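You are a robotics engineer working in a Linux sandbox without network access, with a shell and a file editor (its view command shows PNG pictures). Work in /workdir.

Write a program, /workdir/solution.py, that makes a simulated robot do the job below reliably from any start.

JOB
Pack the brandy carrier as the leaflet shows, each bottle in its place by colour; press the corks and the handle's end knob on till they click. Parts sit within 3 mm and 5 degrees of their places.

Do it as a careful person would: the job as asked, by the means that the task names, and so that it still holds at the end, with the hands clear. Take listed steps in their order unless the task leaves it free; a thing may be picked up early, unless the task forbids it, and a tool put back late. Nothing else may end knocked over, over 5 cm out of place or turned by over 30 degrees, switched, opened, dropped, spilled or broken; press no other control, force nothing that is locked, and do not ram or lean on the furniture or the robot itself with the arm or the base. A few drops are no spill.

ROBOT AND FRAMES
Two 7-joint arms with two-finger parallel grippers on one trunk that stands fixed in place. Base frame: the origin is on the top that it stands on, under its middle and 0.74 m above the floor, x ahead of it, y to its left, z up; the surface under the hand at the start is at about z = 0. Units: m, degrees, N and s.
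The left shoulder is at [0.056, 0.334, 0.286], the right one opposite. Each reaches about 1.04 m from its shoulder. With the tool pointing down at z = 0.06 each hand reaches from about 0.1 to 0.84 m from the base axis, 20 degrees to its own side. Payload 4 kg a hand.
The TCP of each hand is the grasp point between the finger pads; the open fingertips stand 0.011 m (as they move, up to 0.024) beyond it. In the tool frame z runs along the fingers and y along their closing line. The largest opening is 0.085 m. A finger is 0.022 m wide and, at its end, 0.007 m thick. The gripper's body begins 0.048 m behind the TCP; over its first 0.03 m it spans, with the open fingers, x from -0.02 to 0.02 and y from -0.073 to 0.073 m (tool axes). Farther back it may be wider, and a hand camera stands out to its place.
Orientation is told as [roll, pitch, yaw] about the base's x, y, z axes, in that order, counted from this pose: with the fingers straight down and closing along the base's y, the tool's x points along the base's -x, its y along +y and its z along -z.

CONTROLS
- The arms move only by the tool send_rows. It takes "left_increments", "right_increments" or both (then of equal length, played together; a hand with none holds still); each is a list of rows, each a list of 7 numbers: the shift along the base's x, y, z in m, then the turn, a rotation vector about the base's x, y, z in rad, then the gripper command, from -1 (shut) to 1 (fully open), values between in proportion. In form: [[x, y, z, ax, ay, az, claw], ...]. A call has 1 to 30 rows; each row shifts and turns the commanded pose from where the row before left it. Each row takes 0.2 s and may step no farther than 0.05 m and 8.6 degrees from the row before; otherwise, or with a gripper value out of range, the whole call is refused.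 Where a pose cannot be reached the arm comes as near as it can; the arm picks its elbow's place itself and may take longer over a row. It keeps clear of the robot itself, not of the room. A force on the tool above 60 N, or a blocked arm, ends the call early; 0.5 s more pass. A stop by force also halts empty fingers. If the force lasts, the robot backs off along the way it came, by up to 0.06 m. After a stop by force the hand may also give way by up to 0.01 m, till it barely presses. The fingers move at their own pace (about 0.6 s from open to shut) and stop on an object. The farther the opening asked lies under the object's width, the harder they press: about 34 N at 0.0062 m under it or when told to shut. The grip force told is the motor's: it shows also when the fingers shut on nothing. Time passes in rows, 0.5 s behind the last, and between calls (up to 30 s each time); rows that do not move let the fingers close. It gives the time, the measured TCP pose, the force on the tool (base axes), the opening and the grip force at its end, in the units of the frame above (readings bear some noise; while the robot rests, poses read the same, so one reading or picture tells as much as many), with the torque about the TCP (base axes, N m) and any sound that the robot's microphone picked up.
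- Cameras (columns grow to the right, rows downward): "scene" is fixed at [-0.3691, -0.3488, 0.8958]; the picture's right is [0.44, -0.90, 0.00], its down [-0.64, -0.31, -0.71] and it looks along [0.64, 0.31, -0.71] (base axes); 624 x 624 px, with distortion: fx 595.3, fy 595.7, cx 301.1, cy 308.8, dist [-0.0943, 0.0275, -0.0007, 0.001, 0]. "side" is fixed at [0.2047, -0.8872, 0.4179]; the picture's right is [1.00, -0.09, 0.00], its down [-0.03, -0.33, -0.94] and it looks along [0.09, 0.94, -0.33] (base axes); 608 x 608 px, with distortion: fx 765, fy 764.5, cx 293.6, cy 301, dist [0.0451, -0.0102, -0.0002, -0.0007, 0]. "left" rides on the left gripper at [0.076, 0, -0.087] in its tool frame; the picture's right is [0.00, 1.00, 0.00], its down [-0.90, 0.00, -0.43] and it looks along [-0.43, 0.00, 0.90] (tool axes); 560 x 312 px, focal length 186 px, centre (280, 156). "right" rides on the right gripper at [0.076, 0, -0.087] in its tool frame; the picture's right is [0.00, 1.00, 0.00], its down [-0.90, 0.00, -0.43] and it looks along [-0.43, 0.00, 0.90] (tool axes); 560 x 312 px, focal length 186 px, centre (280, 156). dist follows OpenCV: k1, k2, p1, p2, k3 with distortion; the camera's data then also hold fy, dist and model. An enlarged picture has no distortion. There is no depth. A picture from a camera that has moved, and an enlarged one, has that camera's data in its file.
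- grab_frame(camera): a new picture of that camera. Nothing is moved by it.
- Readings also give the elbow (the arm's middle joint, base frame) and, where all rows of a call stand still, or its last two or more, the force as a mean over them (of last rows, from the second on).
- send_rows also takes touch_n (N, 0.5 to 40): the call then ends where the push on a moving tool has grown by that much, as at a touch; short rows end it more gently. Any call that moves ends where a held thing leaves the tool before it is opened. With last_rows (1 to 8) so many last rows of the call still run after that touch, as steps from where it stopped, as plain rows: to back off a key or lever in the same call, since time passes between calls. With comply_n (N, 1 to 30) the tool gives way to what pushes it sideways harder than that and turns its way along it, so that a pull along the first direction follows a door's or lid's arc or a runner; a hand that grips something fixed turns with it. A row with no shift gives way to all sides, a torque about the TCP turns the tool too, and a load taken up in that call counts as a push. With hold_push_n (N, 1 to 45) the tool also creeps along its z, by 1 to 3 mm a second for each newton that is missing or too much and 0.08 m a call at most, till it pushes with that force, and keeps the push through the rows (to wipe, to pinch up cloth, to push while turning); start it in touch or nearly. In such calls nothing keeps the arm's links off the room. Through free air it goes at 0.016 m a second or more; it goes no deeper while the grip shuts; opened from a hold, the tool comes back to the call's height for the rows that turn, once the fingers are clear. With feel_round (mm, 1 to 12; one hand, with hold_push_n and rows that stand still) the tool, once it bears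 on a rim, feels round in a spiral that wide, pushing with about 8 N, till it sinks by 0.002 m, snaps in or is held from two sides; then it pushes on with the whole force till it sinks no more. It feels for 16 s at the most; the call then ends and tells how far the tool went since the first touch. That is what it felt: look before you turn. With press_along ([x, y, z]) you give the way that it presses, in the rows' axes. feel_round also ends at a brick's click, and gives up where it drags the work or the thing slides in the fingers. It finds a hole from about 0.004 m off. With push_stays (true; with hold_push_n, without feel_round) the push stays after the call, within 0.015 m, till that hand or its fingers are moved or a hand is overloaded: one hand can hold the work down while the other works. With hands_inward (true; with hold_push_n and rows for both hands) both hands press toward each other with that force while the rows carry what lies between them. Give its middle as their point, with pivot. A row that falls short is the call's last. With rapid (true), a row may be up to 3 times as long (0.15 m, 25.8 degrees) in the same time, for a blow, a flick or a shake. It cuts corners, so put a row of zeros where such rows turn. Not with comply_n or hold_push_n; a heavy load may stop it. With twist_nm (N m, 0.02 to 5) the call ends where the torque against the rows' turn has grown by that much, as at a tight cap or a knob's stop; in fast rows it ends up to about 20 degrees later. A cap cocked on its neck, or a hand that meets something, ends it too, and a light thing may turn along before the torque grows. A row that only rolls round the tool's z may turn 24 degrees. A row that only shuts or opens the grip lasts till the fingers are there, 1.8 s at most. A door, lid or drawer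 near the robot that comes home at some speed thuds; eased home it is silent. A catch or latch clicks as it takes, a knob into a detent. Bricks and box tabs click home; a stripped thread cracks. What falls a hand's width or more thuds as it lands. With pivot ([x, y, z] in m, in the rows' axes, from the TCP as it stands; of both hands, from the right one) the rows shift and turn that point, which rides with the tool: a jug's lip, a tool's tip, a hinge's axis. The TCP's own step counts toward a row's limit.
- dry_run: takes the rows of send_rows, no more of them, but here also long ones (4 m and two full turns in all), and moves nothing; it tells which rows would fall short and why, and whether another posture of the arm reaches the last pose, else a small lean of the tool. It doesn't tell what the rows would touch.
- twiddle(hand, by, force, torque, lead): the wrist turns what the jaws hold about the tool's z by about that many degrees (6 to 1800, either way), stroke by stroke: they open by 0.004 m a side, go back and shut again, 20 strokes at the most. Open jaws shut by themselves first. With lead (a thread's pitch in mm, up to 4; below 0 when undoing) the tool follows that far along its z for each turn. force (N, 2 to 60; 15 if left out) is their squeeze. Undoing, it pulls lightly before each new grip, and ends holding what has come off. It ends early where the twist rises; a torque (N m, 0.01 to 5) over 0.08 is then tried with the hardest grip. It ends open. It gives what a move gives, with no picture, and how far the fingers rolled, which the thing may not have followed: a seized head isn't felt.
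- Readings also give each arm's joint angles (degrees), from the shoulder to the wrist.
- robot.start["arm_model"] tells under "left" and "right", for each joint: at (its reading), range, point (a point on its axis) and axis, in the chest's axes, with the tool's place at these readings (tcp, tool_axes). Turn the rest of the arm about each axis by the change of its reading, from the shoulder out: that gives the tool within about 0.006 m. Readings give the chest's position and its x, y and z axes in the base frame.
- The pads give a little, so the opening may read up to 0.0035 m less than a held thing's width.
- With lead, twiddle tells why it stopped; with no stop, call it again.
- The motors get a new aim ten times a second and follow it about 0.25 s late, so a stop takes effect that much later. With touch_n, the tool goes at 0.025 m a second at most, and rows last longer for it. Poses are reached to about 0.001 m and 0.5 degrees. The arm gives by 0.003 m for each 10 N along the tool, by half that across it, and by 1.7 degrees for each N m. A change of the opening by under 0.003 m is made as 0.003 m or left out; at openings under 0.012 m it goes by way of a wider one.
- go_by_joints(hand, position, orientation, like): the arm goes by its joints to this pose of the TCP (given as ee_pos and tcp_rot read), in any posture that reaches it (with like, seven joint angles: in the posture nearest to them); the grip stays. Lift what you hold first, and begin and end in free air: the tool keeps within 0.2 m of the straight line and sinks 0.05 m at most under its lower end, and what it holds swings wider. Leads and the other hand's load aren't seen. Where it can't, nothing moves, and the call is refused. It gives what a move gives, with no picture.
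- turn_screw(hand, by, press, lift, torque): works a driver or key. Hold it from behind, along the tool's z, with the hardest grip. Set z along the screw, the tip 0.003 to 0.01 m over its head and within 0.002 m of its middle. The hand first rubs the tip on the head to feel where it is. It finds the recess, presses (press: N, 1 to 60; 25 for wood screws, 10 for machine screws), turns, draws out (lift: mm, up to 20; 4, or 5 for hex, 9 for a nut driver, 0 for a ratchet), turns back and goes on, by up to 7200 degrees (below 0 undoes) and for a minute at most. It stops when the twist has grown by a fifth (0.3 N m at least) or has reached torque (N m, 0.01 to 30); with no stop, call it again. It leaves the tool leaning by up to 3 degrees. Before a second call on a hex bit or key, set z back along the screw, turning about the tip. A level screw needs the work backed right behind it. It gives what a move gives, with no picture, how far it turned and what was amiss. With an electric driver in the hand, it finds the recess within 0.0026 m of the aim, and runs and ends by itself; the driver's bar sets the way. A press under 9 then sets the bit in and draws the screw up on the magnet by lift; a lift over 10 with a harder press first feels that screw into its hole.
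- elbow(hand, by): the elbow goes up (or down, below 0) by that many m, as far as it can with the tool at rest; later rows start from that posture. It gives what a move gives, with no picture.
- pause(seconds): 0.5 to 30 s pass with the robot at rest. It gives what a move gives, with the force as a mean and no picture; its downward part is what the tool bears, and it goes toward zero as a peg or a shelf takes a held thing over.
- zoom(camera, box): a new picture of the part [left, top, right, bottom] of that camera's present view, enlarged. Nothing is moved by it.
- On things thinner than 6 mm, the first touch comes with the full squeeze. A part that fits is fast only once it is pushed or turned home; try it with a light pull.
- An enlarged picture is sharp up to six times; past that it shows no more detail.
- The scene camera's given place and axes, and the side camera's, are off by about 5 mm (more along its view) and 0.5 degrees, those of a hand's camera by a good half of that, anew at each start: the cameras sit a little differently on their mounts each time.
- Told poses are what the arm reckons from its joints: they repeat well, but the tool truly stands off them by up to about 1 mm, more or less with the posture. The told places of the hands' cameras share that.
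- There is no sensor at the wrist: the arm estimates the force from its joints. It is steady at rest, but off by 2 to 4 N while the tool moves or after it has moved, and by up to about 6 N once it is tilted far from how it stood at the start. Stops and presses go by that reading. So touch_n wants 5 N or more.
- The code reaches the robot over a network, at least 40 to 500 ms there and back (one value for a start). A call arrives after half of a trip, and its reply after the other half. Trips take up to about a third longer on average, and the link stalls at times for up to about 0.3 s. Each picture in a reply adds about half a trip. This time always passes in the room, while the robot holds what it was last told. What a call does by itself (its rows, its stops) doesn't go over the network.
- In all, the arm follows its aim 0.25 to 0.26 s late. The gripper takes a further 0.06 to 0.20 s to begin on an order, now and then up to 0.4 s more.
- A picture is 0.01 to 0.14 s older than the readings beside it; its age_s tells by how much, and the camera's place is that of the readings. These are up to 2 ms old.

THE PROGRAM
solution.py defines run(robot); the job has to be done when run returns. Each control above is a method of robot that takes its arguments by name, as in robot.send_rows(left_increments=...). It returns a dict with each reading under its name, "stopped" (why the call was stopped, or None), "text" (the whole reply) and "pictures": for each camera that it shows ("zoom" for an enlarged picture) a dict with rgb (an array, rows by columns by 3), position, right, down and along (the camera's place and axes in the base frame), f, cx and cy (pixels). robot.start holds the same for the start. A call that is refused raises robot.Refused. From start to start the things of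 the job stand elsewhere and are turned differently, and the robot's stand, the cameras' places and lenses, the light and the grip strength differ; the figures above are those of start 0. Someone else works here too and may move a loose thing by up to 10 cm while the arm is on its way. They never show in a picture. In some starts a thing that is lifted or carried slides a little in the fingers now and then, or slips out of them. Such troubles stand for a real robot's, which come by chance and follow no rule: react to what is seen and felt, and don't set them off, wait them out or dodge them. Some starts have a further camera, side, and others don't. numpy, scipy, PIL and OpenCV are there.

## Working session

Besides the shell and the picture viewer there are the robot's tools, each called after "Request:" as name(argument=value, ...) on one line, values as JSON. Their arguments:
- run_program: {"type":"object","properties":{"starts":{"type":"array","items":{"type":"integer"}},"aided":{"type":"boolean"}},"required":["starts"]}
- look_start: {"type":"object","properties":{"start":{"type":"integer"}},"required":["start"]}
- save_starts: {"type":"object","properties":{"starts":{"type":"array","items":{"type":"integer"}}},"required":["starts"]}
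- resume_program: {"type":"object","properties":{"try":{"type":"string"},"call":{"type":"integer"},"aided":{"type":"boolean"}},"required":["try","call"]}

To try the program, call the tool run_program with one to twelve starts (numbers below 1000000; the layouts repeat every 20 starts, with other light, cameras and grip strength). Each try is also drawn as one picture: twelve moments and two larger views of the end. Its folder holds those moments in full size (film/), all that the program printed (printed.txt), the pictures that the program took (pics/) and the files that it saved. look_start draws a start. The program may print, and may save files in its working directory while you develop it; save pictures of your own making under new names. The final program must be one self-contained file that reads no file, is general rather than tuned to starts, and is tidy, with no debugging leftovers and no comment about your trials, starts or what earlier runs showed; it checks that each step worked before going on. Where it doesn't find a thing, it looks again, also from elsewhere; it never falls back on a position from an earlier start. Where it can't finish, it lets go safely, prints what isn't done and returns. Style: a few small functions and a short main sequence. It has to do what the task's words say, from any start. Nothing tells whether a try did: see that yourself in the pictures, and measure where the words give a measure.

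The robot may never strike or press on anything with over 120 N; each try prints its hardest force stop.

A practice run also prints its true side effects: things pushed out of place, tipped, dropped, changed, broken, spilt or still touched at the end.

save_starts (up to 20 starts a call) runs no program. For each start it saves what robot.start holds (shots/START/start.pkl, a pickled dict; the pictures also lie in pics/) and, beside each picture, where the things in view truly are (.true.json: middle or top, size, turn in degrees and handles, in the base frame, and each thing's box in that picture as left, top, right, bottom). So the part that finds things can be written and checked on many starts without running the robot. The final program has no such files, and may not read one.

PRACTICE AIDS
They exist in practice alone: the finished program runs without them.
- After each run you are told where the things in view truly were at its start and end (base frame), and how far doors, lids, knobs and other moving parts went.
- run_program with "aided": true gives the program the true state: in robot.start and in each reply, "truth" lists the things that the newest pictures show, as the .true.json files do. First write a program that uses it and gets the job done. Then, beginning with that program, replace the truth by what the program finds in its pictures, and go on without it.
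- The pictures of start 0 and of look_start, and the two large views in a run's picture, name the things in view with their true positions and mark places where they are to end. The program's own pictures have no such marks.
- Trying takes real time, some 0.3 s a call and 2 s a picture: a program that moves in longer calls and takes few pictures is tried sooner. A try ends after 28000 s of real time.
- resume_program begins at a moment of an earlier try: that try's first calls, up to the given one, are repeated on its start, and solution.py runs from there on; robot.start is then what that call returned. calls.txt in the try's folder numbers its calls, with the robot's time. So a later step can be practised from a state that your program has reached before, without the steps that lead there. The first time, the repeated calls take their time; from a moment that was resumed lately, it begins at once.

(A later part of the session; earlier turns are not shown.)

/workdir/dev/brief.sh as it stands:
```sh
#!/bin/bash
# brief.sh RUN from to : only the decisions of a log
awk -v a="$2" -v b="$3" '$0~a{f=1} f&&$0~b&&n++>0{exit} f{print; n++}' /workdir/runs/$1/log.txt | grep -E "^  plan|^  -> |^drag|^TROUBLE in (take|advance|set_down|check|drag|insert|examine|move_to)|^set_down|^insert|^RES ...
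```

Request:
run_program(starts=[362,379,369,373,382,399,360,361,363,365,367,371], aided=true)

```text
start 362: the program ran to its end; ended at 1750 s after 489 calls; force stops 0; side effects: none; picture: runs/023_start362/film.png
truly, at the start (base frame, m): bottle carrier middle [0.379, 0.031, 0.085], turned -92.0 degrees; divider card middle [0.42, -0.125, 0.029], turned 0.0 degrees; divider card middle [0.42, -0.175, 0.029], turned 0.0 degrees; plum brandy bottle middle [0.431, 0.362, 0.059], turned 115.0 degrees; quince brandy bottle middle [0.288, 0.35, 0.059], turned 172.0 degrees; sage brandy bottle middle [0.305, 0.203, 0.059], turned 36.0 degrees; cherry liqueur bottle middle [0.34, 0.285, 0.059], turned -75.0 degrees; walnut liqueur bottle middle [0.444, 0.195, 0.059], turned 112.0 degrees; fig brandy bottle middle [0.173, 0.273, 0.059], turned -71.0 degrees; handle rod middle [0.501, -0.25, 0.026], turned 0.0 degrees; cork middle [0.638, -0.167, 0.013], turned -155.0 degrees; cork middle [0.134, -0.212, 0.013], turned 26.0 degrees; cork middle [0.499, -0.021, 0.013], turned -110.0 degrees; cork middle [0.191, -0.218, 0.013], turned -26.0 degrees; cork middle [0.331, -0.277, 0.013], turned -113.0 degrees; cork middle [0.221, 0.093, 0.013], turned 17.0 degrees
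truly, at the end (base frame, m): bottle carrier middle [0.343, 0.059, 0.085], turned -91.0 degrees; divider card middle [0.343, 0.082, 0.033], turned 0.0 degrees; divider card middle [0.552, -0.28, 0.002], turned -95.0 degrees; plum brandy bottle middle [0.431, 0.362, 0.059], turned 115.0 degrees; quince brandy bottle middle [0.288, 0.35, 0.059], turned 172.0 degrees; sage brandy bottle middle [0.305, 0.203, 0.059], turned 36.0 degrees; cherry liqueur bottle middle [0.34, 0.285, 0.059], turned -75.0 degrees; walnut liqueur bottle middle [0.444, 0.195, 0.059], turned 112.0 degrees; fig brandy bottle middle [0.173, 0.273, 0.059], turned -71.0 degrees; handle rod middle [0.499, -0.251, 0.026], turned 0.0 degrees; cork middle [0.638, -0.167, 0.013], turned -155.0 degrees; cork middle [0.134, -0.212, 0.013], turned 26.0 degrees; cork middle [0.499, -0.021, 0.013], turned -110.0 degrees; cork middle [0.191, -0.218, 0.013], turned -26.0 degrees; cork middle [0.331, -0.277, 0.013], turned -113.0 degrees; cork middle [0.221, 0.093, 0.013], turned 17.0 degrees
Trouble: the right hand stopped on its way: stopped in row 4 (x): INDUCED drop
Trouble: the right card is not where it was
Trouble: the right card is not where it was
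Trouble: the right card is not where it was
Trouble: the right hand stopped on its way: stopped in row 3 (x): INDUCED drop
Trouble: the right card is not where it was
Trouble: the right hand stopped on its way: stopped in row 9 (right hand): the held thing left the tool; the commanded pose is now the measured one
Trouble: the fingers missed the right card

start 379: the program ran to its end; ended at 1798 s after 569 calls; force stops 0; side effects: none; picture: runs/023_start379/film.png
truly, at the start (base frame, m): bottle carrier middle [0.402, 0.104, 0.085], turned -74.0 degrees; divider card middle [0.42, -0.125, 0.029], turned 0.0 degrees; divider card middle [0.42, -0.175, 0.029], turned 0.0 degrees; plum brandy bottle middle [0.427, 0.43, 0.059], turned -6.0 degrees; quince brandy bottle middle [0.082, 0.238, 0.059], turned 57.0 degrees; sage brandy bottle middle [0.239, 0.204, 0.059], turned -132.0 degrees; cherry liqueur bottle middle [0.347, 0.353, 0.059], turned -46.0 degrees; walnut liqueur bottle middle [0.415, 0.254, 0.059], turned -93.0 degrees; fig brandy bottle middle [0.233, 0.275, 0.059], turned -80.0 degrees; handle rod middle [0.501, -0.25, 0.026], turned 0.0 degrees; cork middle [0.235, -0.288, 0.013], turned 55.0 degrees; cork middle [0.252, 0.045, 0.013], turned -139.0 degrees; cork middle [0.163, 0.117, 0.013], turned -4.0 degrees; cork middle [0.411, -0.049, 0.013], turned -146.0 degrees; cork middle [0.265, -0.024, 0.013], turned -107.0 degrees; cork middle [0.603, -0.074, 0.013], turned -62.0 degrees
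truly, at the end (base frame, m): bottle carrier middle [0.451, 0.078, 0.085], turned -89.0 degrees; divider card middle [0.451, 0.101, 0.033], turned -179.0 degrees; divider card middle [0.315, -0.321, 0.002], turned -180.0 degrees; plum brandy bottle middle [0.427, 0.43, 0.059], turned -6.0 degrees; quince brandy bottle middle [0.082, 0.238, 0.059], turned 57.0 degrees; sage brandy bottle middle [0.239, 0.204, 0.059], turned -132.0 degrees; cherry liqueur bottle middle [0.347, 0.353, 0.059], turned -46.0 degrees; walnut liqueur bottle middle [0.415, 0.254, 0.059], turned -93.0 degrees; fig brandy bottle middle [0.233, 0.275, 0.059], turned -80.0 degrees; handle rod middle [0.501, -0.25, 0.026], turned 0.0 degrees; cork middle [0.235, -0.288, 0.013], turned 55.0 degrees; cork middle [0.252, 0.045, 0.013], turned -139.0 degrees; cork middle [0.163, 0.117, 0.013], turned -4.0 degrees; cork middle [0.411, -0.049, 0.013], turned -146.0 degrees; cork middle [0.255, -0.02, 0.011], turned -129.0 degrees; cork middle [0.603, -0.074, 0.013], turned -62.0 degrees
Trouble: the right hand stopped on its way: stopped in row 6 (x): INDUCED drop
Trouble: the right hand stopped on its way: stopped in row 5 (x): INDUCED drop
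Trouble: the right card is not where it was
Trouble: the right card is not where it was
Trouble: the right card is not where it was
Trouble: the fingers missed the right card
Trouble: the right card is not where it was
Trouble: the fingers missed the right card

start 369: the program ran to its end; ended at 1635 s after 523 calls; force stops 0; side effects: none; picture: runs/023_start369/film.png
truly, at the start (base frame, m): bottle carrier middle [0.363, -0.068, 0.085], turned -145.0 degrees; divider card middle [0.42, -0.275, 0.029], turned 0.0 degrees; divider card middle [0.42, -0.325, 0.029], turned 0.0 degrees; plum brandy bottle middle [0.416, 0.283, 0.059], turned -47.0 degrees; quince brandy bottle middle [0.138, 0.22, 0.059], turned 121.0 degrees; sage brandy bottle middle [0.297, 0.11, 0.059], turned -9.0 degrees; cherry liqueur bottle middle [0.467, 0.136, 0.059], turned 9.0 degrees; walnut liqueur bottle middle [0.426, 0.061, 0.059], turned -88.0 degrees; fig brandy bottle middle [0.124, 0.004, 0.059], turned 126.0 degrees; handle rod middle [0.501, -0.4, 0.026], turned 0.0 degrees; cork middle [0.566, -0.254, 0.013], turned -138.0 degrees; cork middle [0.213, -0.104, 0.013], turned -14.0 degrees; cork middle [0.558, -0.327, 0.013], turned 96.0 degrees; cork middle [0.283, -0.203, 0.013], turned 96.0 degrees; cork middle [0.563, -0.044, 0.013], turned -13.0 degrees; cork middle [0.197, -0.316, 0.013], turned 159.0 degrees
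truly, at the end (base frame, m): bottle carrier middle [0.401, -0.079, 0.085], turned -90.0 degrees; divider card middle [0.346, 0.194, 0.002], turned 135.0 degrees; divider card middle [0.401, -0.057, 0.033], turned 0.0 degrees; plum brandy bottle middle [0.416, 0.283, 0.059], turned -47.0 degrees; quince brandy bottle middle [0.138, 0.22, 0.059], turned 121.0 degrees; sage brandy bottle middle [0.297, 0.11, 0.059], turned -9.0 degrees; cherry liqueur bottle middle [0.467, 0.136, 0.059], turned 9.0 degrees; walnut liqueur bottle middle [0.426, 0.061, 0.059], turned -88.0 degrees; fig brandy bottle middle [0.124, 0.004, 0.059], turned 126.0 degrees; handle rod middle [0.501, -0.4, 0.026], turned 0.0 degrees; cork middle [0.566, -0.254, 0.013], turned -138.0 degrees; cork middle [0.213, -0.104, 0.013], turned -14.0 degrees; cork middle [0.558, -0.327, 0.013], turned 96.0 degrees; cork middle [0.283, -0.203, 0.013], turned 96.0 degrees; cork middle [0.563, -0.044, 0.013], turned -13.0 degrees; cork middle [0.197, -0.316, 0.013], turned 159.0 degrees
Trouble: the right hand stopped on its way: stopped in row 4 (x): INDUCED drop
Trouble: the right hand stopped on its way: stopped in row 5 (x): INDUCED drop
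Trouble: the right card is not where it was
Trouble: the right card is not where it was
Trouble: the right card is not where it was
Trouble: the right card is not where it was
Trouble: the right card is not where it was
Trouble: the right card is not where it was

start 373: the program ran to its end; ended at 864 s after 290 calls; force stops 0; side effects: none; picture: runs/023_start373/film.png
truly, at the start (base frame, m): bottle carrier middle [0.405, -0.129, 0.085], turned 15.0 degrees; divider card middle [0.42, -0.275, 0.029], turned 0.0 degrees; divider card middle [0.42, -0.325, 0.029], turned 0.0 degrees; plum brandy bottle middle [0.478, 0.231, 0.059], turned -141.0 degrees; quince brandy bottle middle [0.21, 0.283, 0.059], turned -151.0 degrees; sage brandy bottle middle [0.177, -0.068, 0.059], turned -148.0 degrees; cherry liqueur bottle middle [0.367, 0.107, 0.059], turned -80.0 degrees; walnut liqueur bottle middle [0.469, 0.006, 0.059], turned 71.0 degrees; fig brandy bottle middle [0.226, 0.074, 0.059], turned -23.0 degrees; handle rod middle [0.501, -0.4, 0.026], turned 0.0 degrees; cork middle [0.276, -0.106, 0.013], turned -9.0 degrees; cork middle [0.619, -0.256, 0.013], turned 82.0 degrees; cork middle [0.377, -0.225, 0.013], turned 97.0 degrees; cork middle [0.249, -0.175, 0.013], turned -179.0 degrees; cork middle [0.431, -0.4, 0.013], turned 121.0 degrees; cork middle [0.239, -0.389, 0.013], turned -18.0 degrees
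truly, at the end (base frame, m): bottle carrier middle [0.365, 0.301, 0.085], turned -89.0 degrees; divider card middle [0.365, 0.278, 0.033], turned 180.0 degrees; divider card middle [0.365, 0.323, 0.033], turned -179.0 degrees; plum brandy bottle middle [0.478, 0.231, 0.059], turned -141.0 degrees; quince brandy bottle middle [0.21, 0.283, 0.059], turned -151.0 degrees; sage brandy bottle middle [0.177, -0.068, 0.059], turned -148.0 degrees; cherry liqueur bottle middle [0.367, 0.107, 0.059], turned -80.0 degrees; walnut liqueur bottle middle [0.469, 0.006, 0.059], turned 71.0 degrees; fig brandy bottle middle [0.226, 0.074, 0.059], turned -23.0 degrees; handle rod middle [0.501, -0.4, 0.026], turned 0.0 degrees; cork middle [0.276, -0.106, 0.013], turned -9.0 degrees; cork middle [0.619, -0.256, 0.013], turned 82.0 degrees; cork middle [0.377, -0.225, 0.013], turned 97.0 degrees; cork middle [0.249, -0.175, 0.013], turned -179.0 degrees; cork middle [0.431, -0.4, 0.013], turned 121.0 degrees; cork middle [0.239, -0.389, 0.013], turned -18.0 degrees
Trouble: the carrier is not where it was
Trouble: the left hand stopped on its way: stopped in row 5 (x): INDUCED drop
Trouble: the left hand stopped on its way: stopped in row 3 (x): INDUCED drop

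start 382: the program ran to its end; ended at 1440 s after 475 calls; force stops 0; side effects: none; picture: runs/023_start382/film.png
truly, at the start (base frame, m): bottle carrier middle [0.379, 0.031, 0.085], turned -92.0 degrees; divider card middle [0.42, -0.125, 0.029], turned 0.0 degrees; divider card middle [0.42, -0.175, 0.029], turned 0.0 degrees; plum brandy bottle middle [0.431, 0.362, 0.059], turned 115.0 degrees; quince brandy bottle middle [0.288, 0.35, 0.059], turned 172.0 degrees; sage brandy bottle middle [0.305, 0.203, 0.059], turned 36.0 degrees; cherry liqueur bottle middle [0.34, 0.285, 0.059], turned -75.0 degrees; walnut liqueur bottle middle [0.444, 0.195, 0.059], turned 112.0 degrees; fig brandy bottle middle [0.173, 0.273, 0.059], turned -71.0 degrees; handle rod middle [0.501, -0.25, 0.026], turned 0.0 degrees; cork middle [0.638, -0.167, 0.013], turned -155.0 degrees; cork middle [0.134, -0.212, 0.013], turned 26.0 degrees; cork middle [0.499, -0.021, 0.013], turned -110.0 degrees; cork middle [0.191, -0.218, 0.013], turned -26.0 degrees; cork middle [0.331, -0.277, 0.013], turned -113.0 degrees; cork middle [0.221, 0.093, 0.013], turned 17.0 degrees
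truly, at the end (base frame, m): bottle carrier middle [0.344, 0.059, 0.085], turned -89.0 degrees; divider card middle [0.344, 0.081, 0.033], turned 2.0 degrees; divider card middle [0.345, 0.036, 0.033], turned -180.0 degrees; plum brandy bottle middle [0.431, 0.362, 0.059], turned 115.0 degrees; quince brandy bottle middle [0.288, 0.35, 0.059], turned 172.0 degrees; sage brandy bottle middle [0.305, 0.203, 0.059], turned 36.0 degrees; cherry liqueur bottle middle [0.34, 0.285, 0.059], turned -75.0 degrees; walnut liqueur bottle middle [0.444, 0.195, 0.059], turned 112.0 degrees; fig brandy bottle middle [0.173, 0.273, 0.059], turned -71.0 degrees; handle rod middle [0.501, -0.25, 0.026], turned 0.0 degrees; cork middle [0.638, -0.167, 0.013], turned -155.0 degrees; cork middle [0.134, -0.212, 0.013], turned 26.0 degrees; cork middle [0.499, -0.021, 0.013], turned -110.0 degrees; cork middle [0.191, -0.218, 0.013], turned -26.0 degrees; cork middle [0.331, -0.277, 0.013], turned -113.0 degrees; cork middle [0.221, 0.093, 0.013], turned 17.0 degrees
Trouble: the right hand stopped on its way: stopped in row 8 (x): INDUCED drop
Trouble: the fingers do not get round the right card
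Trouble: the right card is not where it was
Trouble: the left hand stopped on its way: stopped in row 7 (left hand): the held thing left the tool; the commanded pose is now the measured one
Trouble: the right hand stopped on its way: stopped in row 4 (x): INDUCED drop
Trouble: the right hand stopped on its way: stopped in row 4 (right hand): the held thing left the tool; the commanded pose is now the measured one

start 399: the program ran to its end; ended at 1169 s after 403 calls; force stops 0; side effects: none; picture: runs/023_start399/film.png
truly, at the start (base frame, m): bottle carrier middle [0.402, 0.104, 0.085], turned -74.0 degrees; divider card middle [0.42, -0.125, 0.029], turned 0.0 degrees; divider card middle [0.42, -0.175, 0.029], turned 0.0 degrees; plum brandy bottle middle [0.427, 0.429, 0.059], turned -6.0 degrees; quince brandy bottle middle [0.083, 0.238, 0.059], turned 57.0 degrees; sage brandy bottle middle [0.239, 0.204, 0.059], turned -132.0 degrees; cherry liqueur bottle middle [0.347, 0.353, 0.059], turned -46.0 degrees; walnut liqueur bottle middle [0.415, 0.254, 0.059], turned -93.0 degrees; fig brandy bottle middle [0.233, 0.275, 0.059], turned -80.0 degrees; handle rod middle [0.501, -0.25, 0.026], turned 0.0 degrees; cork middle [0.235, -0.288, 0.013], turned 55.0 degrees; cork middle [0.252, 0.045, 0.013], turned -139.0 degrees; cork middle [0.163, 0.117, 0.013], turned -4.0 degrees; cork middle [0.411, -0.049, 0.013], turned -146.0 degrees; cork middle [0.265, -0.024, 0.013], turned -107.0 degrees; cork middle [0.603, -0.074, 0.013], turned -62.0 degrees
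truly, at the end (base frame, m): bottle carrier middle [0.387, 0.08, 0.085], turned -90.0 degrees; divider card middle [0.387, 0.102, 0.033], turned 1.0 degrees; divider card middle [0.387, 0.058, 0.033], turned -1.0 degrees; plum brandy bottle middle [0.427, 0.429, 0.059], turned -6.0 degrees; quince brandy bottle middle [0.083, 0.238, 0.059], turned 57.0 degrees; sage brandy bottle middle [0.239, 0.204, 0.059], turned -132.0 degrees; cherry liqueur bottle middle [0.347, 0.353, 0.059], turned -46.0 degrees; walnut liqueur bottle middle [0.415, 0.254, 0.059], turned -93.0 degrees; fig brandy bottle middle [0.233, 0.275, 0.059], turned -80.0 degrees; handle rod middle [0.501, -0.25, 0.026], turned 0.0 degrees; cork middle [0.235, -0.288, 0.013], turned 55.0 degrees; cork middle [0.252, 0.045, 0.013], turned -139.0 degrees; cork middle [0.163, 0.117, 0.013], turned -4.0 degrees; cork middle [0.411, -0.049, 0.013], turned -146.0 degrees; cork middle [0.265, -0.024, 0.013], turned -107.0 degrees; cork middle [0.603, -0.074, 0.013], turned -62.0 degrees
Trouble: the right hand stopped on its way: stopped in row 6 (x): INDUCED drop
Trouble: the right card is not where it was
Trouble: the right card is not where it was
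Trouble: the right card is not where it was
Trouble: the right hand stopped on its way: stopped in row 6 (x): INDUCED drop

start 360: the program ran to its end; ended at 1752 s after 547 calls; force stops 0; side effects: carrier card on the floor; picture: runs/023_start360/film.png
truly, at the start (base frame, m): bottle carrier middle [0.213, 0.096, 0.085], turned -72.0 degrees; divider card middle [0.32, -0.075, 0.029], turned 0.0 degrees; divider card middle [0.32, -0.125, 0.029], turned 0.0 degrees; plum brandy bottle middle [0.33, 0.452, 0.059], turned -128.0 degrees; quince brandy bottle middle [0.243, 0.439, 0.059], turned 46.0 degrees; sage brandy bottle middle [0.101, 0.204, 0.059], turned 18.0 degrees; cherry liqueur bottle middle [0.347, 0.353, 0.059], turned -63.0 degrees; walnut liqueur bottle middle [0.393, 0.147, 0.059], turned -49.0 degrees; fig brandy bottle middle [0.183, 0.306, 0.059], turned -41.0 degrees; handle rod middle [0.401, -0.2, 0.026], turned 0.0 degrees; cork middle [0.062, 0.08, 0.013], turned 35.0 degrees; cork middle [0.272, -0.03, 0.013], turned -87.0 degrees; cork middle [0.377, -0.368, 0.013], turned 68.0 degrees; cork middle [0.396, 0.058, 0.013], turned -163.0 degrees; cork middle [0.257, -0.235, 0.013], turned -28.0 degrees; cork middle [0.066, -0.065, 0.013], turned 93.0 degrees
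truly, at the end (base frame, m): bottle carrier middle [0.54, -0.021, 0.085], turned -90.0 degrees; divider card middle [0.54, 0.002, 0.033], turned 1.0 degrees; divider card middle [0.693, 0.089, -0.738], turned 179.0 degrees; plum brandy bottle middle [0.33, 0.452, 0.059], turned -128.0 degrees; quince brandy bottle middle [0.243, 0.439, 0.059], turned 46.0 degrees; sage brandy bottle middle [0.101, 0.204, 0.059], turned 18.0 degrees; cherry liqueur bottle middle [0.347, 0.353, 0.059], turned -63.0 degrees; walnut liqueur bottle middle [0.393, 0.147, 0.059], turned -49.0 degrees; fig brandy bottle middle [0.183, 0.306, 0.059], turned -41.0 degrees; handle rod middle [0.401, -0.2, 0.026], turned 0.0 degrees; cork middle [0.062, 0.08, 0.013], turned 35.0 degrees; cork middle [0.272, -0.03, 0.013], turned -87.0 degrees; cork middle [0.377, -0.368, 0.013], turned 68.0 degrees; cork middle [0.396, 0.058, 0.013], turned -163.0 degrees; cork middle [0.257, -0.235, 0.013], turned -28.0 degrees; cork middle [0.066, -0.065, 0.013], turned 93.0 degrees
Trouble: the right hand stopped on its way: stopped in row 4 (x): INDUCED drop
Trouble: the left hand stopped on its way: stopped in row 5 (x): INDUCED drop
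Trouble: the right card is not where it was
Trouble: no hold suits the right card
Trouble: the right card is not to be seen
Trouble: the right card is not to be seen
Trouble: the right card is not to be seen
Trouble: the right card is not to be seen

start 361: the program ran to its end; ended at 1600 s after 466 calls; force stops 0; side effects: none; picture: runs/023_start361/film.png
truly, at the start (base frame, m): bottle carrier middle [0.262, 0.061, 0.085], turned 1.0 degrees; divider card middle [0.42, -0.125, 0.029], turned 0.0 degrees; divider card middle [0.42, -0.175, 0.029], turned 0.0 degrees; plum brandy bottle middle [0.497, 0.393, 0.059], turned -100.0 degrees; quince brandy bottle middle [0.34, 0.437, 0.059], turned 61.0 degrees; sage brandy bottle middle [0.3, 0.277, 0.059], turned 66.0 degrees; cherry liqueur bottle middle [0.446, 0.201, 0.059], turned -24.0 degrees; walnut liqueur bottle middle [0.439, 0.121, 0.059], turned 165.0 degrees; fig brandy bottle middle [0.386, 0.289, 0.059], turned 158.0 degrees; handle rod middle [0.501, -0.25, 0.026], turned 0.0 degrees; cork middle [0.415, 0.064, 0.013], turned -16.0 degrees; cork middle [0.286, 0.185, 0.013], turned -36.0 degrees; cork middle [0.381, -0.269, 0.013], turned -155.0 degrees; cork middle [0.368, -0.022, 0.013], turned 112.0 degrees; cork middle [0.091, -0.117, 0.013], turned -156.0 degrees; cork middle [0.327, -0.38, 0.013], turned -126.0 degrees
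truly, at the end (base frame, m): bottle carrier middle [0.284, 0.039, 0.085], turned -91.0 degrees; divider card middle [0.285, 0.062, 0.033], turned 0.0 degrees; divider card middle [0.283, 0.017, 0.033], turned 0.0 degrees; plum brandy bottle middle [0.497, 0.393, 0.059], turned -100.0 degrees; quince brandy bottle middle [0.34, 0.437, 0.059], turned 61.0 degrees; sage brandy bottle middle [0.3, 0.277, 0.059], turned 66.0 degrees; cherry liqueur bottle middle [0.446, 0.201, 0.059], turned -24.0 degrees; walnut liqueur bottle middle [0.439, 0.121, 0.059], turned 165.0 degrees; fig brandy bottle middle [0.386, 0.289, 0.059], turned 158.0 degrees; handle rod middle [0.501, -0.25, 0.026], turned 0.0 degrees; cork middle [0.415, 0.064, 0.013], turned -16.0 degrees; cork middle [0.286, 0.185, 0.013], turned -36.0 degrees; cork middle [0.381, -0.269, 0.013], turned -155.0 degrees; cork middle [0.368, -0.022, 0.013], turned 112.0 degrees; cork middle [0.091, -0.117, 0.013], turned -156.0 degrees; cork middle [0.327, -0.38, 0.013], turned -126.0 degrees
Trouble: the right hand stopped on its way: stopped in row 5 (x): INDUCED drop
Trouble: the right card is not where it was
Trouble: the right card is not where it was
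Trouble: the right card is not where it was
Trouble: the right card is not where it was
Trouble: the right hand stopped on its way: stopped in row 5 (x): INDUCED drop

start 363: the program ran to its end; ended at 1559 s after 513 calls; force stops 0; side effects: none; picture: runs/023_start363/film.png
truly, at the start (base frame, m): bottle carrier middle [0.329, 0.155, 0.085], turned -155.0 degrees; divider card middle [0.42, -0.025, 0.029], turned 0.0 degrees; divider card middle [0.42, -0.075, 0.029], turned 0.0 degrees; plum brandy bottle middle [0.323, 0.603, 0.059], turned -24.0 degrees; quince brandy bottle middle [0.137, 0.416, 0.059], turned -145.0 degrees; sage brandy bottle middle [0.244, 0.335, 0.059], turned 12.0 degrees; cherry liqueur bottle middle [0.414, 0.466, 0.059], turned -15.0 degrees; walnut liqueur bottle middle [0.434, 0.272, 0.059], turned -11.0 degrees; fig brandy bottle middle [0.426, 0.372, 0.059], turned -36.0 degrees; handle rod middle [0.501, -0.15, 0.026], turned 0.0 degrees; cork middle [0.302, -0.216, 0.013], turned 44.0 degrees; cork middle [0.346, -0.143, 0.013], turned -164.0 degrees; cork middle [0.493, 0.094, 0.013], turned -153.0 degrees; cork middle [0.408, -0.211, 0.013], turned 120.0 degrees; cork middle [0.143, 0.04, 0.013], turned 135.0 degrees; cork middle [0.12, -0.151, 0.013], turned 126.0 degrees
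truly, at the end (base frame, m): bottle carrier middle [0.342, 0.139, 0.085], turned -90.0 degrees; divider card middle [0.342, 0.162, 0.033], turned 0.0 degrees; divider card middle [0.581, 0.069, 0.002], turned 90.0 degrees; plum brandy bottle middle [0.323, 0.603, 0.059], turned -24.0 degrees; quince brandy bottle middle [0.137, 0.416, 0.059], turned -145.0 degrees; sage brandy bottle middle [0.244, 0.335, 0.059], turned 12.0 degrees; cherry liqueur bottle middle [0.414, 0.466, 0.059], turned -15.0 degrees; walnut liqueur bottle middle [0.434, 0.272, 0.059], turned -11.0 degrees; fig brandy bottle middle [0.426, 0.372, 0.059], turned -36.0 degrees; handle rod middle [0.501, -0.15, 0.026], turned 0.0 degrees; cork middle [0.319, -0.216, 0.012], turned 91.0 degrees; cork middle [0.346, -0.143, 0.013], turned -164.0 degrees; cork middle [0.493, 0.094, 0.013], turned -153.0 degrees; cork middle [0.408, -0.211, 0.013], turned 120.0 degrees; cork middle [0.143, 0.04, 0.013], turned 135.0 degrees; cork middle [0.12, -0.151, 0.013], turned 126.0 degrees
Trouble: the left hand stopped on its way: stopped in row 4 (x): INDUCED drop
Trouble: the right card is not where it was
Trouble: the fingers missed the right card
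Trouble: the right card is not where it was
Trouble: the right card is not where it was
Trouble: the right card is not where it was
Trouble: the right card is not where it was
Trouble: the right card is not where it was

start 365: the program ran to its end; ended at 725 s after 242 calls; force stops 0; side effects: none; picture: runs/023_start365/film.png
truly, at the start (base frame, m): bottle carrier middle [0.212, 0.055, 0.085], turned 78.0 degrees; divider card middle [0.37, -0.175, 0.029], turned 0.0 degrees; divider card middle [0.37, -0.225, 0.029], turned 0.0 degrees; plum brandy bottle middle [0.351, 0.329, 0.059], turned 10.0 degrees; quince brandy bottle middle [0.24, 0.388, 0.059], turned -64.0 degrees; sage brandy bottle middle [0.096, 0.07, 0.059], turned 3.0 degrees; cherry liqueur bottle middle [0.392, 0.215, 0.059], turned -3.0 degrees; walnut liqueur bottle middle [0.425, 0.151, 0.059], turned 114.0 degrees; fig brandy bottle middle [0.255, 0.216, 0.059], turned -129.0 degrees; handle rod middle [0.451, -0.3, 0.026], turned 0.0 degrees; cork middle [0.329, -0.313, 0.013], turned 126.0 degrees; cork middle [0.336, 0.07, 0.013], turned -23.0 degrees; cork middle [0.078, -0.148, 0.013], turned 88.0 degrees; cork middle [0.419, 0.049, 0.013], turned 103.0 degrees; cork middle [0.08, -0.035, 0.013], turned 105.0 degrees; cork middle [0.345, -0.034, 0.013], turned 122.0 degrees
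truly, at the end (base frame, m): bottle carrier middle [0.523, 0.001, 0.085], turned -90.0 degrees; divider card middle [0.523, 0.024, 0.033], turned 180.0 degrees; divider card middle [0.523, -0.021, 0.033], turned 179.0 degrees; plum brandy bottle middle [0.351, 0.329, 0.059], turned 10.0 degrees; quince brandy bottle middle [0.24, 0.388, 0.059], turned -64.0 degrees; sage brandy bottle middle [0.096, 0.07, 0.059], turned 3.0 degrees; cherry liqueur bottle middle [0.392, 0.215, 0.059], turned -3.0 degrees; walnut liqueur bottle middle [0.425, 0.151, 0.059], turned 114.0 degrees; fig brandy bottle middle [0.255, 0.216, 0.059], turned -129.0 degrees; handle rod middle [0.451, -0.3, 0.026], turned 0.0 degrees; cork middle [0.329, -0.313, 0.013], turned 126.0 degrees; cork middle [0.336, 0.07, 0.013], turned -23.0 degrees; cork middle [0.078, -0.148, 0.013], turned 88.0 degrees; cork middle [0.419, 0.049, 0.013], turned 103.0 degrees; cork middle [0.08, -0.035, 0.013], turned 105.0 degrees; cork middle [0.345, -0.034, 0.013], turned 122.0 degrees
Trouble: the left hand stopped on its way: stopped in row 5 (x): INDUCED drop
Trouble: the right hand stopped on its way: stopped in row 6 (x): INDUCED drop

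start 367: the program ran to its end; ended at 2087 s after 574 calls; force stops 0; side effects: none; picture: runs/023_start367/film.png
truly, at the start (base frame, m): bottle carrier middle [0.387, -0.005, 0.085], turned 85.0 degrees; divider card middle [0.42, -0.175, 0.029], turned 0.0 degrees; divider card middle [0.42, -0.225, 0.029], turned 0.0 degrees; plum brandy bottle middle [0.495, 0.333, 0.059], turned -107.0 degrees; quince brandy bottle middle [0.299, 0.37, 0.059], turned 107.0 degrees; sage brandy bottle middle [0.213, 0.028, 0.059], turned -16.0 degrees; cherry liqueur bottle middle [0.469, 0.258, 0.059], turned -106.0 degrees; walnut liqueur bottle middle [0.452, 0.119, 0.059], turned -137.0 degrees; fig brandy bottle middle [0.304, 0.134, 0.059], turned 84.0 degrees; handle rod middle [0.501, -0.3, 0.026], turned 0.0 degrees; cork middle [0.655, -0.116, 0.013], turned 143.0 degrees; cork middle [0.109, -0.146, 0.013], turned 140.0 degrees; cork middle [0.582, -0.181, 0.013], turned -112.0 degrees; cork middle [0.5, -0.075, 0.013], turned 115.0 degrees; cork middle [0.265, -0.065, 0.013], turned -53.0 degrees; cork middle [0.419, -0.361, 0.013], turned 45.0 degrees
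truly, at the end (base frame, m): bottle carrier middle [0.322, 0.239, 0.085], turned -89.0 degrees; divider card middle [0.321, 0.262, 0.033], turned 2.0 degrees; divider card middle [0.322, 0.217, 0.033], turned 0.0 degrees; plum brandy bottle middle [0.495, 0.333, 0.059], turned -107.0 degrees; quince brandy bottle middle [0.299, 0.37, 0.059], turned 107.0 degrees; sage brandy bottle middle [0.213, 0.028, 0.059], turned -16.0 degrees; cherry liqueur bottle middle [0.469, 0.258, 0.059], turned -106.0 degrees; walnut liqueur bottle middle [0.452, 0.119, 0.059], turned -137.0 degrees; fig brandy bottle middle [0.304, 0.134, 0.059], turned 84.0 degrees; handle rod middle [0.501, -0.3, 0.026], turned 0.0 degrees; cork middle [0.656, -0.116, 0.013], turned 144.0 degrees; cork middle [0.109, -0.146, 0.013], turned 140.0 degrees; cork middle [0.582, -0.181, 0.013], turned -112.0 degrees; cork middle [0.5, -0.075, 0.013], turned 115.0 degrees; cork middle [0.265, -0.065, 0.013], turned -53.0 degrees; cork middle [0.419, -0.361, 0.013], turned 45.0 degrees
Trouble: the right hand stopped on its way: stopped in row 9 (x): INDUCED drop
Trouble: the right card is not where it was
Trouble: the left hand stopped on its way: stopped in row 6 (x): INDUCED drop
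Trouble: the right card is not where it was
Trouble: the right card is not where it was
Trouble: the right card is not where it was

start 371: the program ran to its end; ended at 1264 s after 410 calls; force stops 0; side effects: none; picture: runs/023_start371/film.png
truly, at the start (base frame, m): bottle carrier middle [0.362, 0.057, 0.085], turned -94.0 degrees; divider card middle [0.42, -0.125, 0.029], turned 0.0 degrees; divider card middle [0.42, -0.175, 0.029], turned 0.0 degrees; plum brandy bottle middle [0.467, 0.342, 0.059], turned 101.0 degrees; quince brandy bottle middle [0.328, 0.498, 0.059], turned 23.0 degrees; sage brandy bottle middle [0.329, 0.249, 0.059], turned -152.0 degrees; cherry liqueur bottle middle [0.368, 0.334, 0.059], turned -56.0 degrees; walnut liqueur bottle middle [0.433, 0.261, 0.059], turned -170.0 degrees; fig brandy bottle middle [0.198, 0.275, 0.059], turned 94.0 degrees; handle rod middle [0.501, -0.25, 0.026], turned 0.0 degrees; cork middle [0.207, 0.088, 0.013], turned 118.0 degrees; cork middle [0.454, -0.018, 0.013], turned -134.0 degrees; cork middle [0.335, -0.273, 0.013], turned -44.0 degrees; cork middle [0.485, 0.114, 0.013], turned -72.0 degrees; cork middle [0.537, -0.019, 0.013], turned 87.0 degrees; cork middle [0.152, -0.216, 0.013], turned 75.0 degrees
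truly, at the end (base frame, m): bottle carrier middle [0.341, 0.081, 0.085], turned -90.0 degrees; divider card middle [0.341, 0.104, 0.033], turned 0.0 degrees; divider card middle [0.586, -0.316, 0.002], turned -143.0 degrees; plum brandy bottle middle [0.467, 0.342, 0.059], turned 101.0 degrees; quince brandy bottle middle [0.328, 0.498, 0.059], turned 23.0 degrees; sage brandy bottle middle [0.329, 0.249, 0.059], turned -152.0 degrees; cherry liqueur bottle middle [0.368, 0.334, 0.059], turned -56.0 degrees; walnut liqueur bottle middle [0.433, 0.261, 0.059], turned -170.0 degrees; fig brandy bottle middle [0.198, 0.275, 0.059], turned 94.0 degrees; handle rod middle [0.501, -0.25, 0.026], turned 0.0 degrees; cork middle [0.207, 0.088, 0.013], turned 118.0 degrees; cork middle [0.454, -0.018, 0.013], turned -134.0 degrees; cork middle [0.335, -0.273, 0.013], turned -44.0 degrees; cork middle [0.485, 0.114, 0.013], turned -72.0 degrees; cork middle [0.537, -0.019, 0.013], turned 87.0 degrees; cork middle [0.152, -0.216, 0.013], turned 75.0 degrees
Trouble: the right hand stopped on its way: stopped in row 6 (x): INDUCED drop
Trouble: the left hand stopped on its way: stopped in row 19 (left hand): the held thing left the tool; the commanded pose is now the measured one
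Trouble: the fingers missed the right card
Trouble: the fingers missed the right card
Trouble: the fingers missed the right card
Trouble: the fingers missed the right card
Trouble: the fingers missed the right card
Trouble: the fingers missed the right card
```

```bash
cd /workdir
for s in 371 360; do echo "== $s"; dev/brief.sh 023_start$s DROPPED XXXX 130 | head -60; done
```

```text
== 371
DROPPED left card at [442 -153 239] h0 t-15 from [419. -176. 4.]
 -> (([432., -153., 20.]), 'z', ([0., 1., 0.]), 'y', ([-0., -0., 1.]))
 plan5 right pick [443 -126. 59] h0 t-15 put [364 103 63] h0 t-15 c3.7
insert right left card 
RESULT ok left card
 plan6 left pick [390 -152 39] h179 t-45 put [620 -220. 87] h-0 t45 c22.5
set_down left 
!! set_down: the left hand stopped on its way: stopped in row 19 (left hand): the held thing left the tool; the commanded pose is 
 -> (([429., -153., 17.]), 'z', ([0., 1., -0.]), 'y', ([-0.01, 0. , 1.]))
 plan8 right pick [451 -152 34] h-0 t0 put [640. -198. 22] h90 t0 c40.7
!! take: the fingers missed the right card
 -> (([429., -153., 18.]), 'z', ([0. , 1. , 0]), 'y', ([-0.01, -0.01, 1.]))
 plan10 right pick [451 -153. 35] h-0 t0 put [640. -198. 22] h90 t0 c40.1
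!! take: the fingers missed the right card
 -> (([429., -153., 17.]), 'z', ([0., 1., 0.]), 'y', ([-0., -0., 1.]))
 plan12 right pick [451 -153 34] h-0 t0 put [640. -198. 22] h90 t0 c40.3
!! take: the fingers missed the right card
 -> (([429., -153., 17.]), 'z', ([0. , 1. , 0]), 'y', ([-0.01, -0.01, 1.]))
 plan14 right pick [451 -153. 35] h-0 t0 put [640. -198. 22] h90 t0 c40.2
!! take: the fingers missed the right card
 -> (([429., -153., 18.]), 'z', ([0. , 1. , 0]), 'y', ([0. , -0.01, 1.]))
 plan16 right pick [407. -152 35] h-0 t-0 put [640. -242. 22] h90 t0 c39.8
!! take: the fingers missed the right card
 -> (([430., -153., 19.]), 'z', ([0. , 1. , 0]), 'y', ([-0. , -0.05, 1.]))
 plan18 right pick [451 -153 36] h-0 t0 put [640. -198. 22] h90 t0 c41.9
!! take: the fingers missed the right card
RESULT FAILED right card
== 360
DROPPED left card at [343 -123 241] h-0 t-15 from [320. -124. 5.]
 -> (([323., -101., 20.]), 'z', ([0., 1., 0.]), 'y', ([-0., -0., 1.]))
 plan5 right pick [343 -74. 59] h0 t-15 put [543 -57 63] h0 t-15 c4.1
insert right left card 
RESULT ok left card
 plan6 right pick [345 -101 38.] h-0 t0 put [660. -198. 22] h90 t0 c36.2
set_down right 
 plan7 right pick [660. -261 20] h90 t45 put [273 86 87] h-45 t-45 c21.6
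set_down right 
 plan8 left pick [284 124 76] h45 t-45 put [488. -102 68] h-0 t45 c10.6
DROPPED right card at [286 138. 244] h45 t-40 from [243. 81. 43.]
 -> (([324., 158., 25.]), 'z', ([-0., 0., -1.]), 'y', ([-0 , 0.71, 0.]))
 plan10 left pick [299 134 59] h224 t-45 put [660. -5 79] h270 t45 c27.0
set_down left 
 plan11 right pick [660. -74 76] h90 t45 put [540. -293 62] h270 t-45 c9.4
!! take: the right card is not where it was
 -> (([709., -39., 2.]), 'z', ([0., -1., 0.]), 'y', ([-0., 0., 1.]))
drag right card 
 752 r n1 {'hold_push_n': 10} -> [682 -14 30] h29 t15 
 -> (([691., -14., 2.]), 'z', ([-0.01, -1. , 0.]), 'y', ([0., 0., 1.]))
 plan15 right pick [522 -143 166] h0 t0 put [540. -70. 166] h0 t0 c0.1
set_down right 
 -> (([691., -14., 2.]), 'z', ([-0.01, -1. , 0.]), 'y', ([0., 0., 1.]))
drag right card 
 924 r n1 {'hold_push_n': 10} -> [680 19 30] h29 t15 
 -> (([686., 25., 2.]), 'z', ([-0.06, -1. , 0.]), 'y', ([0., 0., 1.]))
 plan18 left pick [539 69 167] h0 t0 put [540. 90. 166] h0 t0 c0.4
set_down left 
 -> (([686., 25., 2.]), 'z', ([-0.06, -1. , 0.]), 'y', ([0., 0., 1.]))
drag right card 
 1051 l n1 {'hold_push_n': 10} -> [692 57 28] h-0 t15 
 -> (([698., 59., 2.]), 'z', ([-0.07, -1. , 0.]), 'y', ([0., 0., 1.]))
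 plan21 left pick [540 90 165] h-0 t0 put [540. 50. 166] h0 t0 c0.3
set_down left 
 -> (([698., 59., 2.]), 'z', ([-0.07, -1. , 0.]), 'y', ([0., 0., 1.]))
drag right card 
 1162 l n1 {'hold_push_n': 10} -> [715 89 28] h-0 t15 
 -> (([720., 93., 2.]), 'z', ([-0.08, -1. , 0.]), 'y', ([0., 0., 1.]))
!! fetch: no hold suits the right card
 -> (([720., 93., 2.]), 'z', ([-0.07, -1. , 0.]), 'y', ([0., 0., 1.]))
drag right card 
 1327 l n1 {'hold_push_n': 10} -> [759 108 -17] h-29 t15 
 -> None
!! fetch: the right card is not to be seen
 -> None
!! fetch: the right card is not to be seen
 -> None
!! fetch: the right card is not to be seen
 -> None
!! fetch: the right card is not to be seen
RESULT FAILED right card
```

```bash
cd /workdir && ls runs/023_start371 | tr '\n' ' ' | cut -c1-1500; echo; ls runs/023_start371/pics | wc -l; sed -n 1,200p dev/hooks.py | cut -c1-200
```

```text
calls.txt film film.png fit005.pkl fit006.jpg fit006.pkl fit007.jpg fit007.pkl fit009.jpg fit009.pkl fit011.jpg fit011.pkl fit012.jpg fit012.pkl fit013.jpg fit013.pkl fit014.pkl fit015.jpg fit015.pkl fit017.jpg fit017.pkl fit019.jpg fit019.pkl fit021.jpg fit021.pkl fit023.jpg fit023.pkl fit025.jpg fit025.pkl fit026.jpg fit026.pkl fit027.jpg fit027.pkl fit028.jpg fit028.pkl fit029.pkl fit030.jpg fit030.pkl fit031.jpg fit031.pkl fit032.pkl fit033.jpg fit033.pkl fit034.jpg fit034.pkl fit035.pkl fit036.jpg fit036.pkl fit037.jpg fit037.pkl fit038.pkl fit039.jpg fit039.pkl fit040.jpg fit040.pkl fit041.pkl fit042.jpg fit042.pkl fit043.jpg fit043.pkl fit044.jpg fit044.pkl fit045.pkl fit046.jpg fit046.pkl log.txt pics plan02.pkl plan03.pkl plan05.pkl plan06.pkl plan08.pkl plan10.pkl plan12.pkl plan14.pkl plan16.pkl plan18.pkl printed.txt solution.py survey01.pkl survey04.pkl survey07.pkl survey09.pkl survey11.pkl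 survey13.pkl survey15.pkl survey17.pkl 

234


# ================================================================ dev hooks
import time as _time, pickle as _pickle, os as _os
np.set_printoptions(precision=2, suppress=True, linewidth=220)
_N = [0, 0]
def _log(*a):
    with open("log.txt", "a") as f: print(*a, file=f)
def _p(pose):
    return f"{pose[:3,3].round(1)} h{bearing(pose[:2,1])+90:.1f} t{bearing([-pose[2,2],pose[2,0]]):.1f}"
def _pv(views):
    return [(cv2.imencode(".png", v.rgb)[1], v.pose, v.focal, v.centre, [(h.shape.boxes[0][0][1], h.pose) for h in v.hand[:1]]) for v in views]
_JOB = []
_ji = Job.__init__
def _jinit(self, robot):
    _ji(self, robot); _JOB[:] = [self]
Job.__init__ = _jinit
_follow = Arm.follow
def _f(self, poses, step=35, **o):
    why = _follow(self, poses, step, **o); r = self.reply
    extra = [l for l in r["text"].splitlines() if not l.startswith(("left_", "right_", "time", "chest", "left joints", "right joints", "head", "stopped in"))]
    short = why[:16] + why[why.find("):") + 1:][:40] if why else ""
    post = self.posture(self.pose); ag = o.get("against")
    _log(f"  {r['time']:.1f} {self.side[0]} n{len(poses)} { {k: v for k, v in o.items() if k != 'against'} or ''} -> {_p(self.pose)} err{difference(poses[-1], self.pose).round(1)} F{self.read('force')
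         f"AG {_p(ag.pose)} F{ag.read('force').round(0)}" if ag else "", short, " | ".join(extra)[:260])
    return why
Arm.follow = _f
_fit = fit
_QUIET = [False]
def _show(thing, views, pose, others, n):
    ims = []
    for v in views:
        im = cv2.resize(v.rgb, None, fx=2, fy=2, interpolation=cv2.INTER_CUBIC)
        tr = Trace(v, Thing(thing.shape, pose), others)
        for x, y in (tr.project(pose) + 0.5) * 2 - 0.5: cv2.circle(im, (int(x * 16), int(y * 16)), 14, (0, 255, 255), -1, cv2.LINE_AA, 4)
        ims.append(im)
    cv2.imwrite(f"fit{n:03d}.jpg", np.vstack(ims)[..., ::-1])
def _dump(name, thing, start, pose, share, play, pivot, others, views):
    _pickle.dump(dict(name=name, start=start, pose=pose, share=share, play=play, pivot=pivot,
        others=[(getattr(o, "name", None), o.pose) for o in others if hasattr(o, "name")], views=_pv(views)), open(f"fit{_N[0]:03d}.pkl", "wb"))
def fit(thing, views, play, pivot=None, others=(), tolerance=0.2):
    t = _time.process_time(); pose, share = _fit(thing, views, play, pivot, others, tolerance)
    if _QUIET[0]:
        _QUIET.append((pose, share)); return pose, share
    pv = thing.pose if pivot is None else pivot
    d = inverse(pv) @ pose @ inverse(thing.pose) @ pv
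    _N[0] += 1; name = getattr(thing, "name", "hand")
    _log(f"  fit{_N[0]} {name} share {share:.2f} d{difference(shift(), d)} at {pose[:3,3]} yaw {bearing(pose[:,0]):.1f} cpu {_time.process_time()-t:.1f}")
    return pose, share
_refit = Scene.refit
def _rf(self, part, views, *plays, pivot=None, least=0.4):
    start = part.pose; others = [Thing(o.shape, o.pose) for o in self.things(part, ROOM[0])]
    for a, b in zip(others, self.things(part, ROOM[0])):
        if hasattr(b, "name"): a.name = b.name
    ok = _refit(self, part, views, *plays, pivot=pivot, least=least)
    if len(views) <= 2: _show(part, views, part.pose, others, _N[0])
    _dump(part.name, part, start, part.pose, ok, plays, pivot, others, views)
    return ok
Scene.refit = _rf
_recognise = Scene.recognise
def _rc(self, part, views):
    start = part.pose; _QUIET[:] = [True]; t = _time.process_time()
    _recognise(self, part, views)
    fits = sorted(_QUIET[1:], key=lambda f: -f[1]); _QUIET[:] = [False]; _N[0] += 1
    _log(f"  fit{_N[0]} recognise {part.name}", [(round(float(s), 2), round(np.degrees(np.arccos(np.clip(p[2, 2], -1, 1)))), round(bearing(p[:, 2])), p[:3, 3].round().tolist()) for p, s in fits[:4]], 
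    _log("  -> ", self.dbg if hasattr(self, "dbg") else "", None if part.pose is None else (part.middle().round(), "z", part.pose[:3, 2].round(2), "y", part.pose[:3, 1].round(2)))
    _show(part, views, fits[0][0] if part.pose is None else part.pose, self.things(part, ROOM[0]), _N[0])
    _dump(part.name, part, start, fits[0][0], fits[0][1], None, None, self.things(part, ROOM[0]), views)
Scene.recognise = _rc
def _wrapm(cls, name):
    f = getattr(cls, name)
    def g(self, *a, **k):
        t = _time.process_time()
        _log(f"{name}", *[getattr(x, "name", getattr(x, "side", "")) for x in a])
        if name == "take_stock":
            _N[1] += 1
            _pickle.dump(dict(views=_pv(a[0]), parts=[(p.name, p.pose, p.packed) for p in [self.carrier] + self.parts], fixed=[self.rack.pose, self.leaflet.pose]), open(f"survey{_N[1]:02d}.pkl", "wb")
        if name == "move_to":
            _N[1] += 1; sc = _JOB[0].scene
            _pickle.dump(dict(part=self.part.name, goal=a[0], parts=[(p.name, p.pose, p.packed) for p in [sc.carrier] + sc.parts], fixed=[sc.rack.pose, sc.leaflet.pose], mishaps=[x.mishaps for x in se
        try: r = f(self, *a, **k)
        except Trouble as e:
            _log(f"TROUBLE in {name}: {e}"); raise
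        if name == "move_to" and r: _log(f"  plan{_N[1]} {r.arm.side} pick {_p(self.part.pose @ r.hold.pose)} put {_p(r.goal @ r.spin @ r.hold.pose)} c{r.cost:.1f} cpu {_time.process_time()-t:.1f}")
        if name == "take_stock": _log(f"  stock{_N[1]}", [(p.name, p.pose[:2, 3].round().tolist(), round(np.degrees(np.arccos(np.clip(p.pose[2, 2], -1, 1))))) for p in self.things() if hasattr(p, "nam
        return r
    setattr(cls, name, g)
for _n in ("get_ready", "look_round", "find_front", "examine", "check", "take", "release", "set_up_carrier", "insert", "advance", "poise", "press", "pack", "let_go", "set_down", "recover", "fetch", "d
    if hasattr(Job, _n): _wrapm(Job, _n)
_wrapm(Scene, "take_stock"); _wrapm(Planner, "move_to"); _wrapm(Arm, "unwind")
_re = Arm.raise_elbow
def _r(self):
    t = self.reply["time"]; _re(self)
    if self.reply["time"] != t:
        post = self.posture(self.pose); _log(f"  {self.reply['time']:.1f} elbow {self.side} -> e{length(post[0]-1000*self.read('elbow')) if post else -1:.0f} {_p(self.pose)}", self.reply["text"].split
Arm.raise_elbow = _r
```

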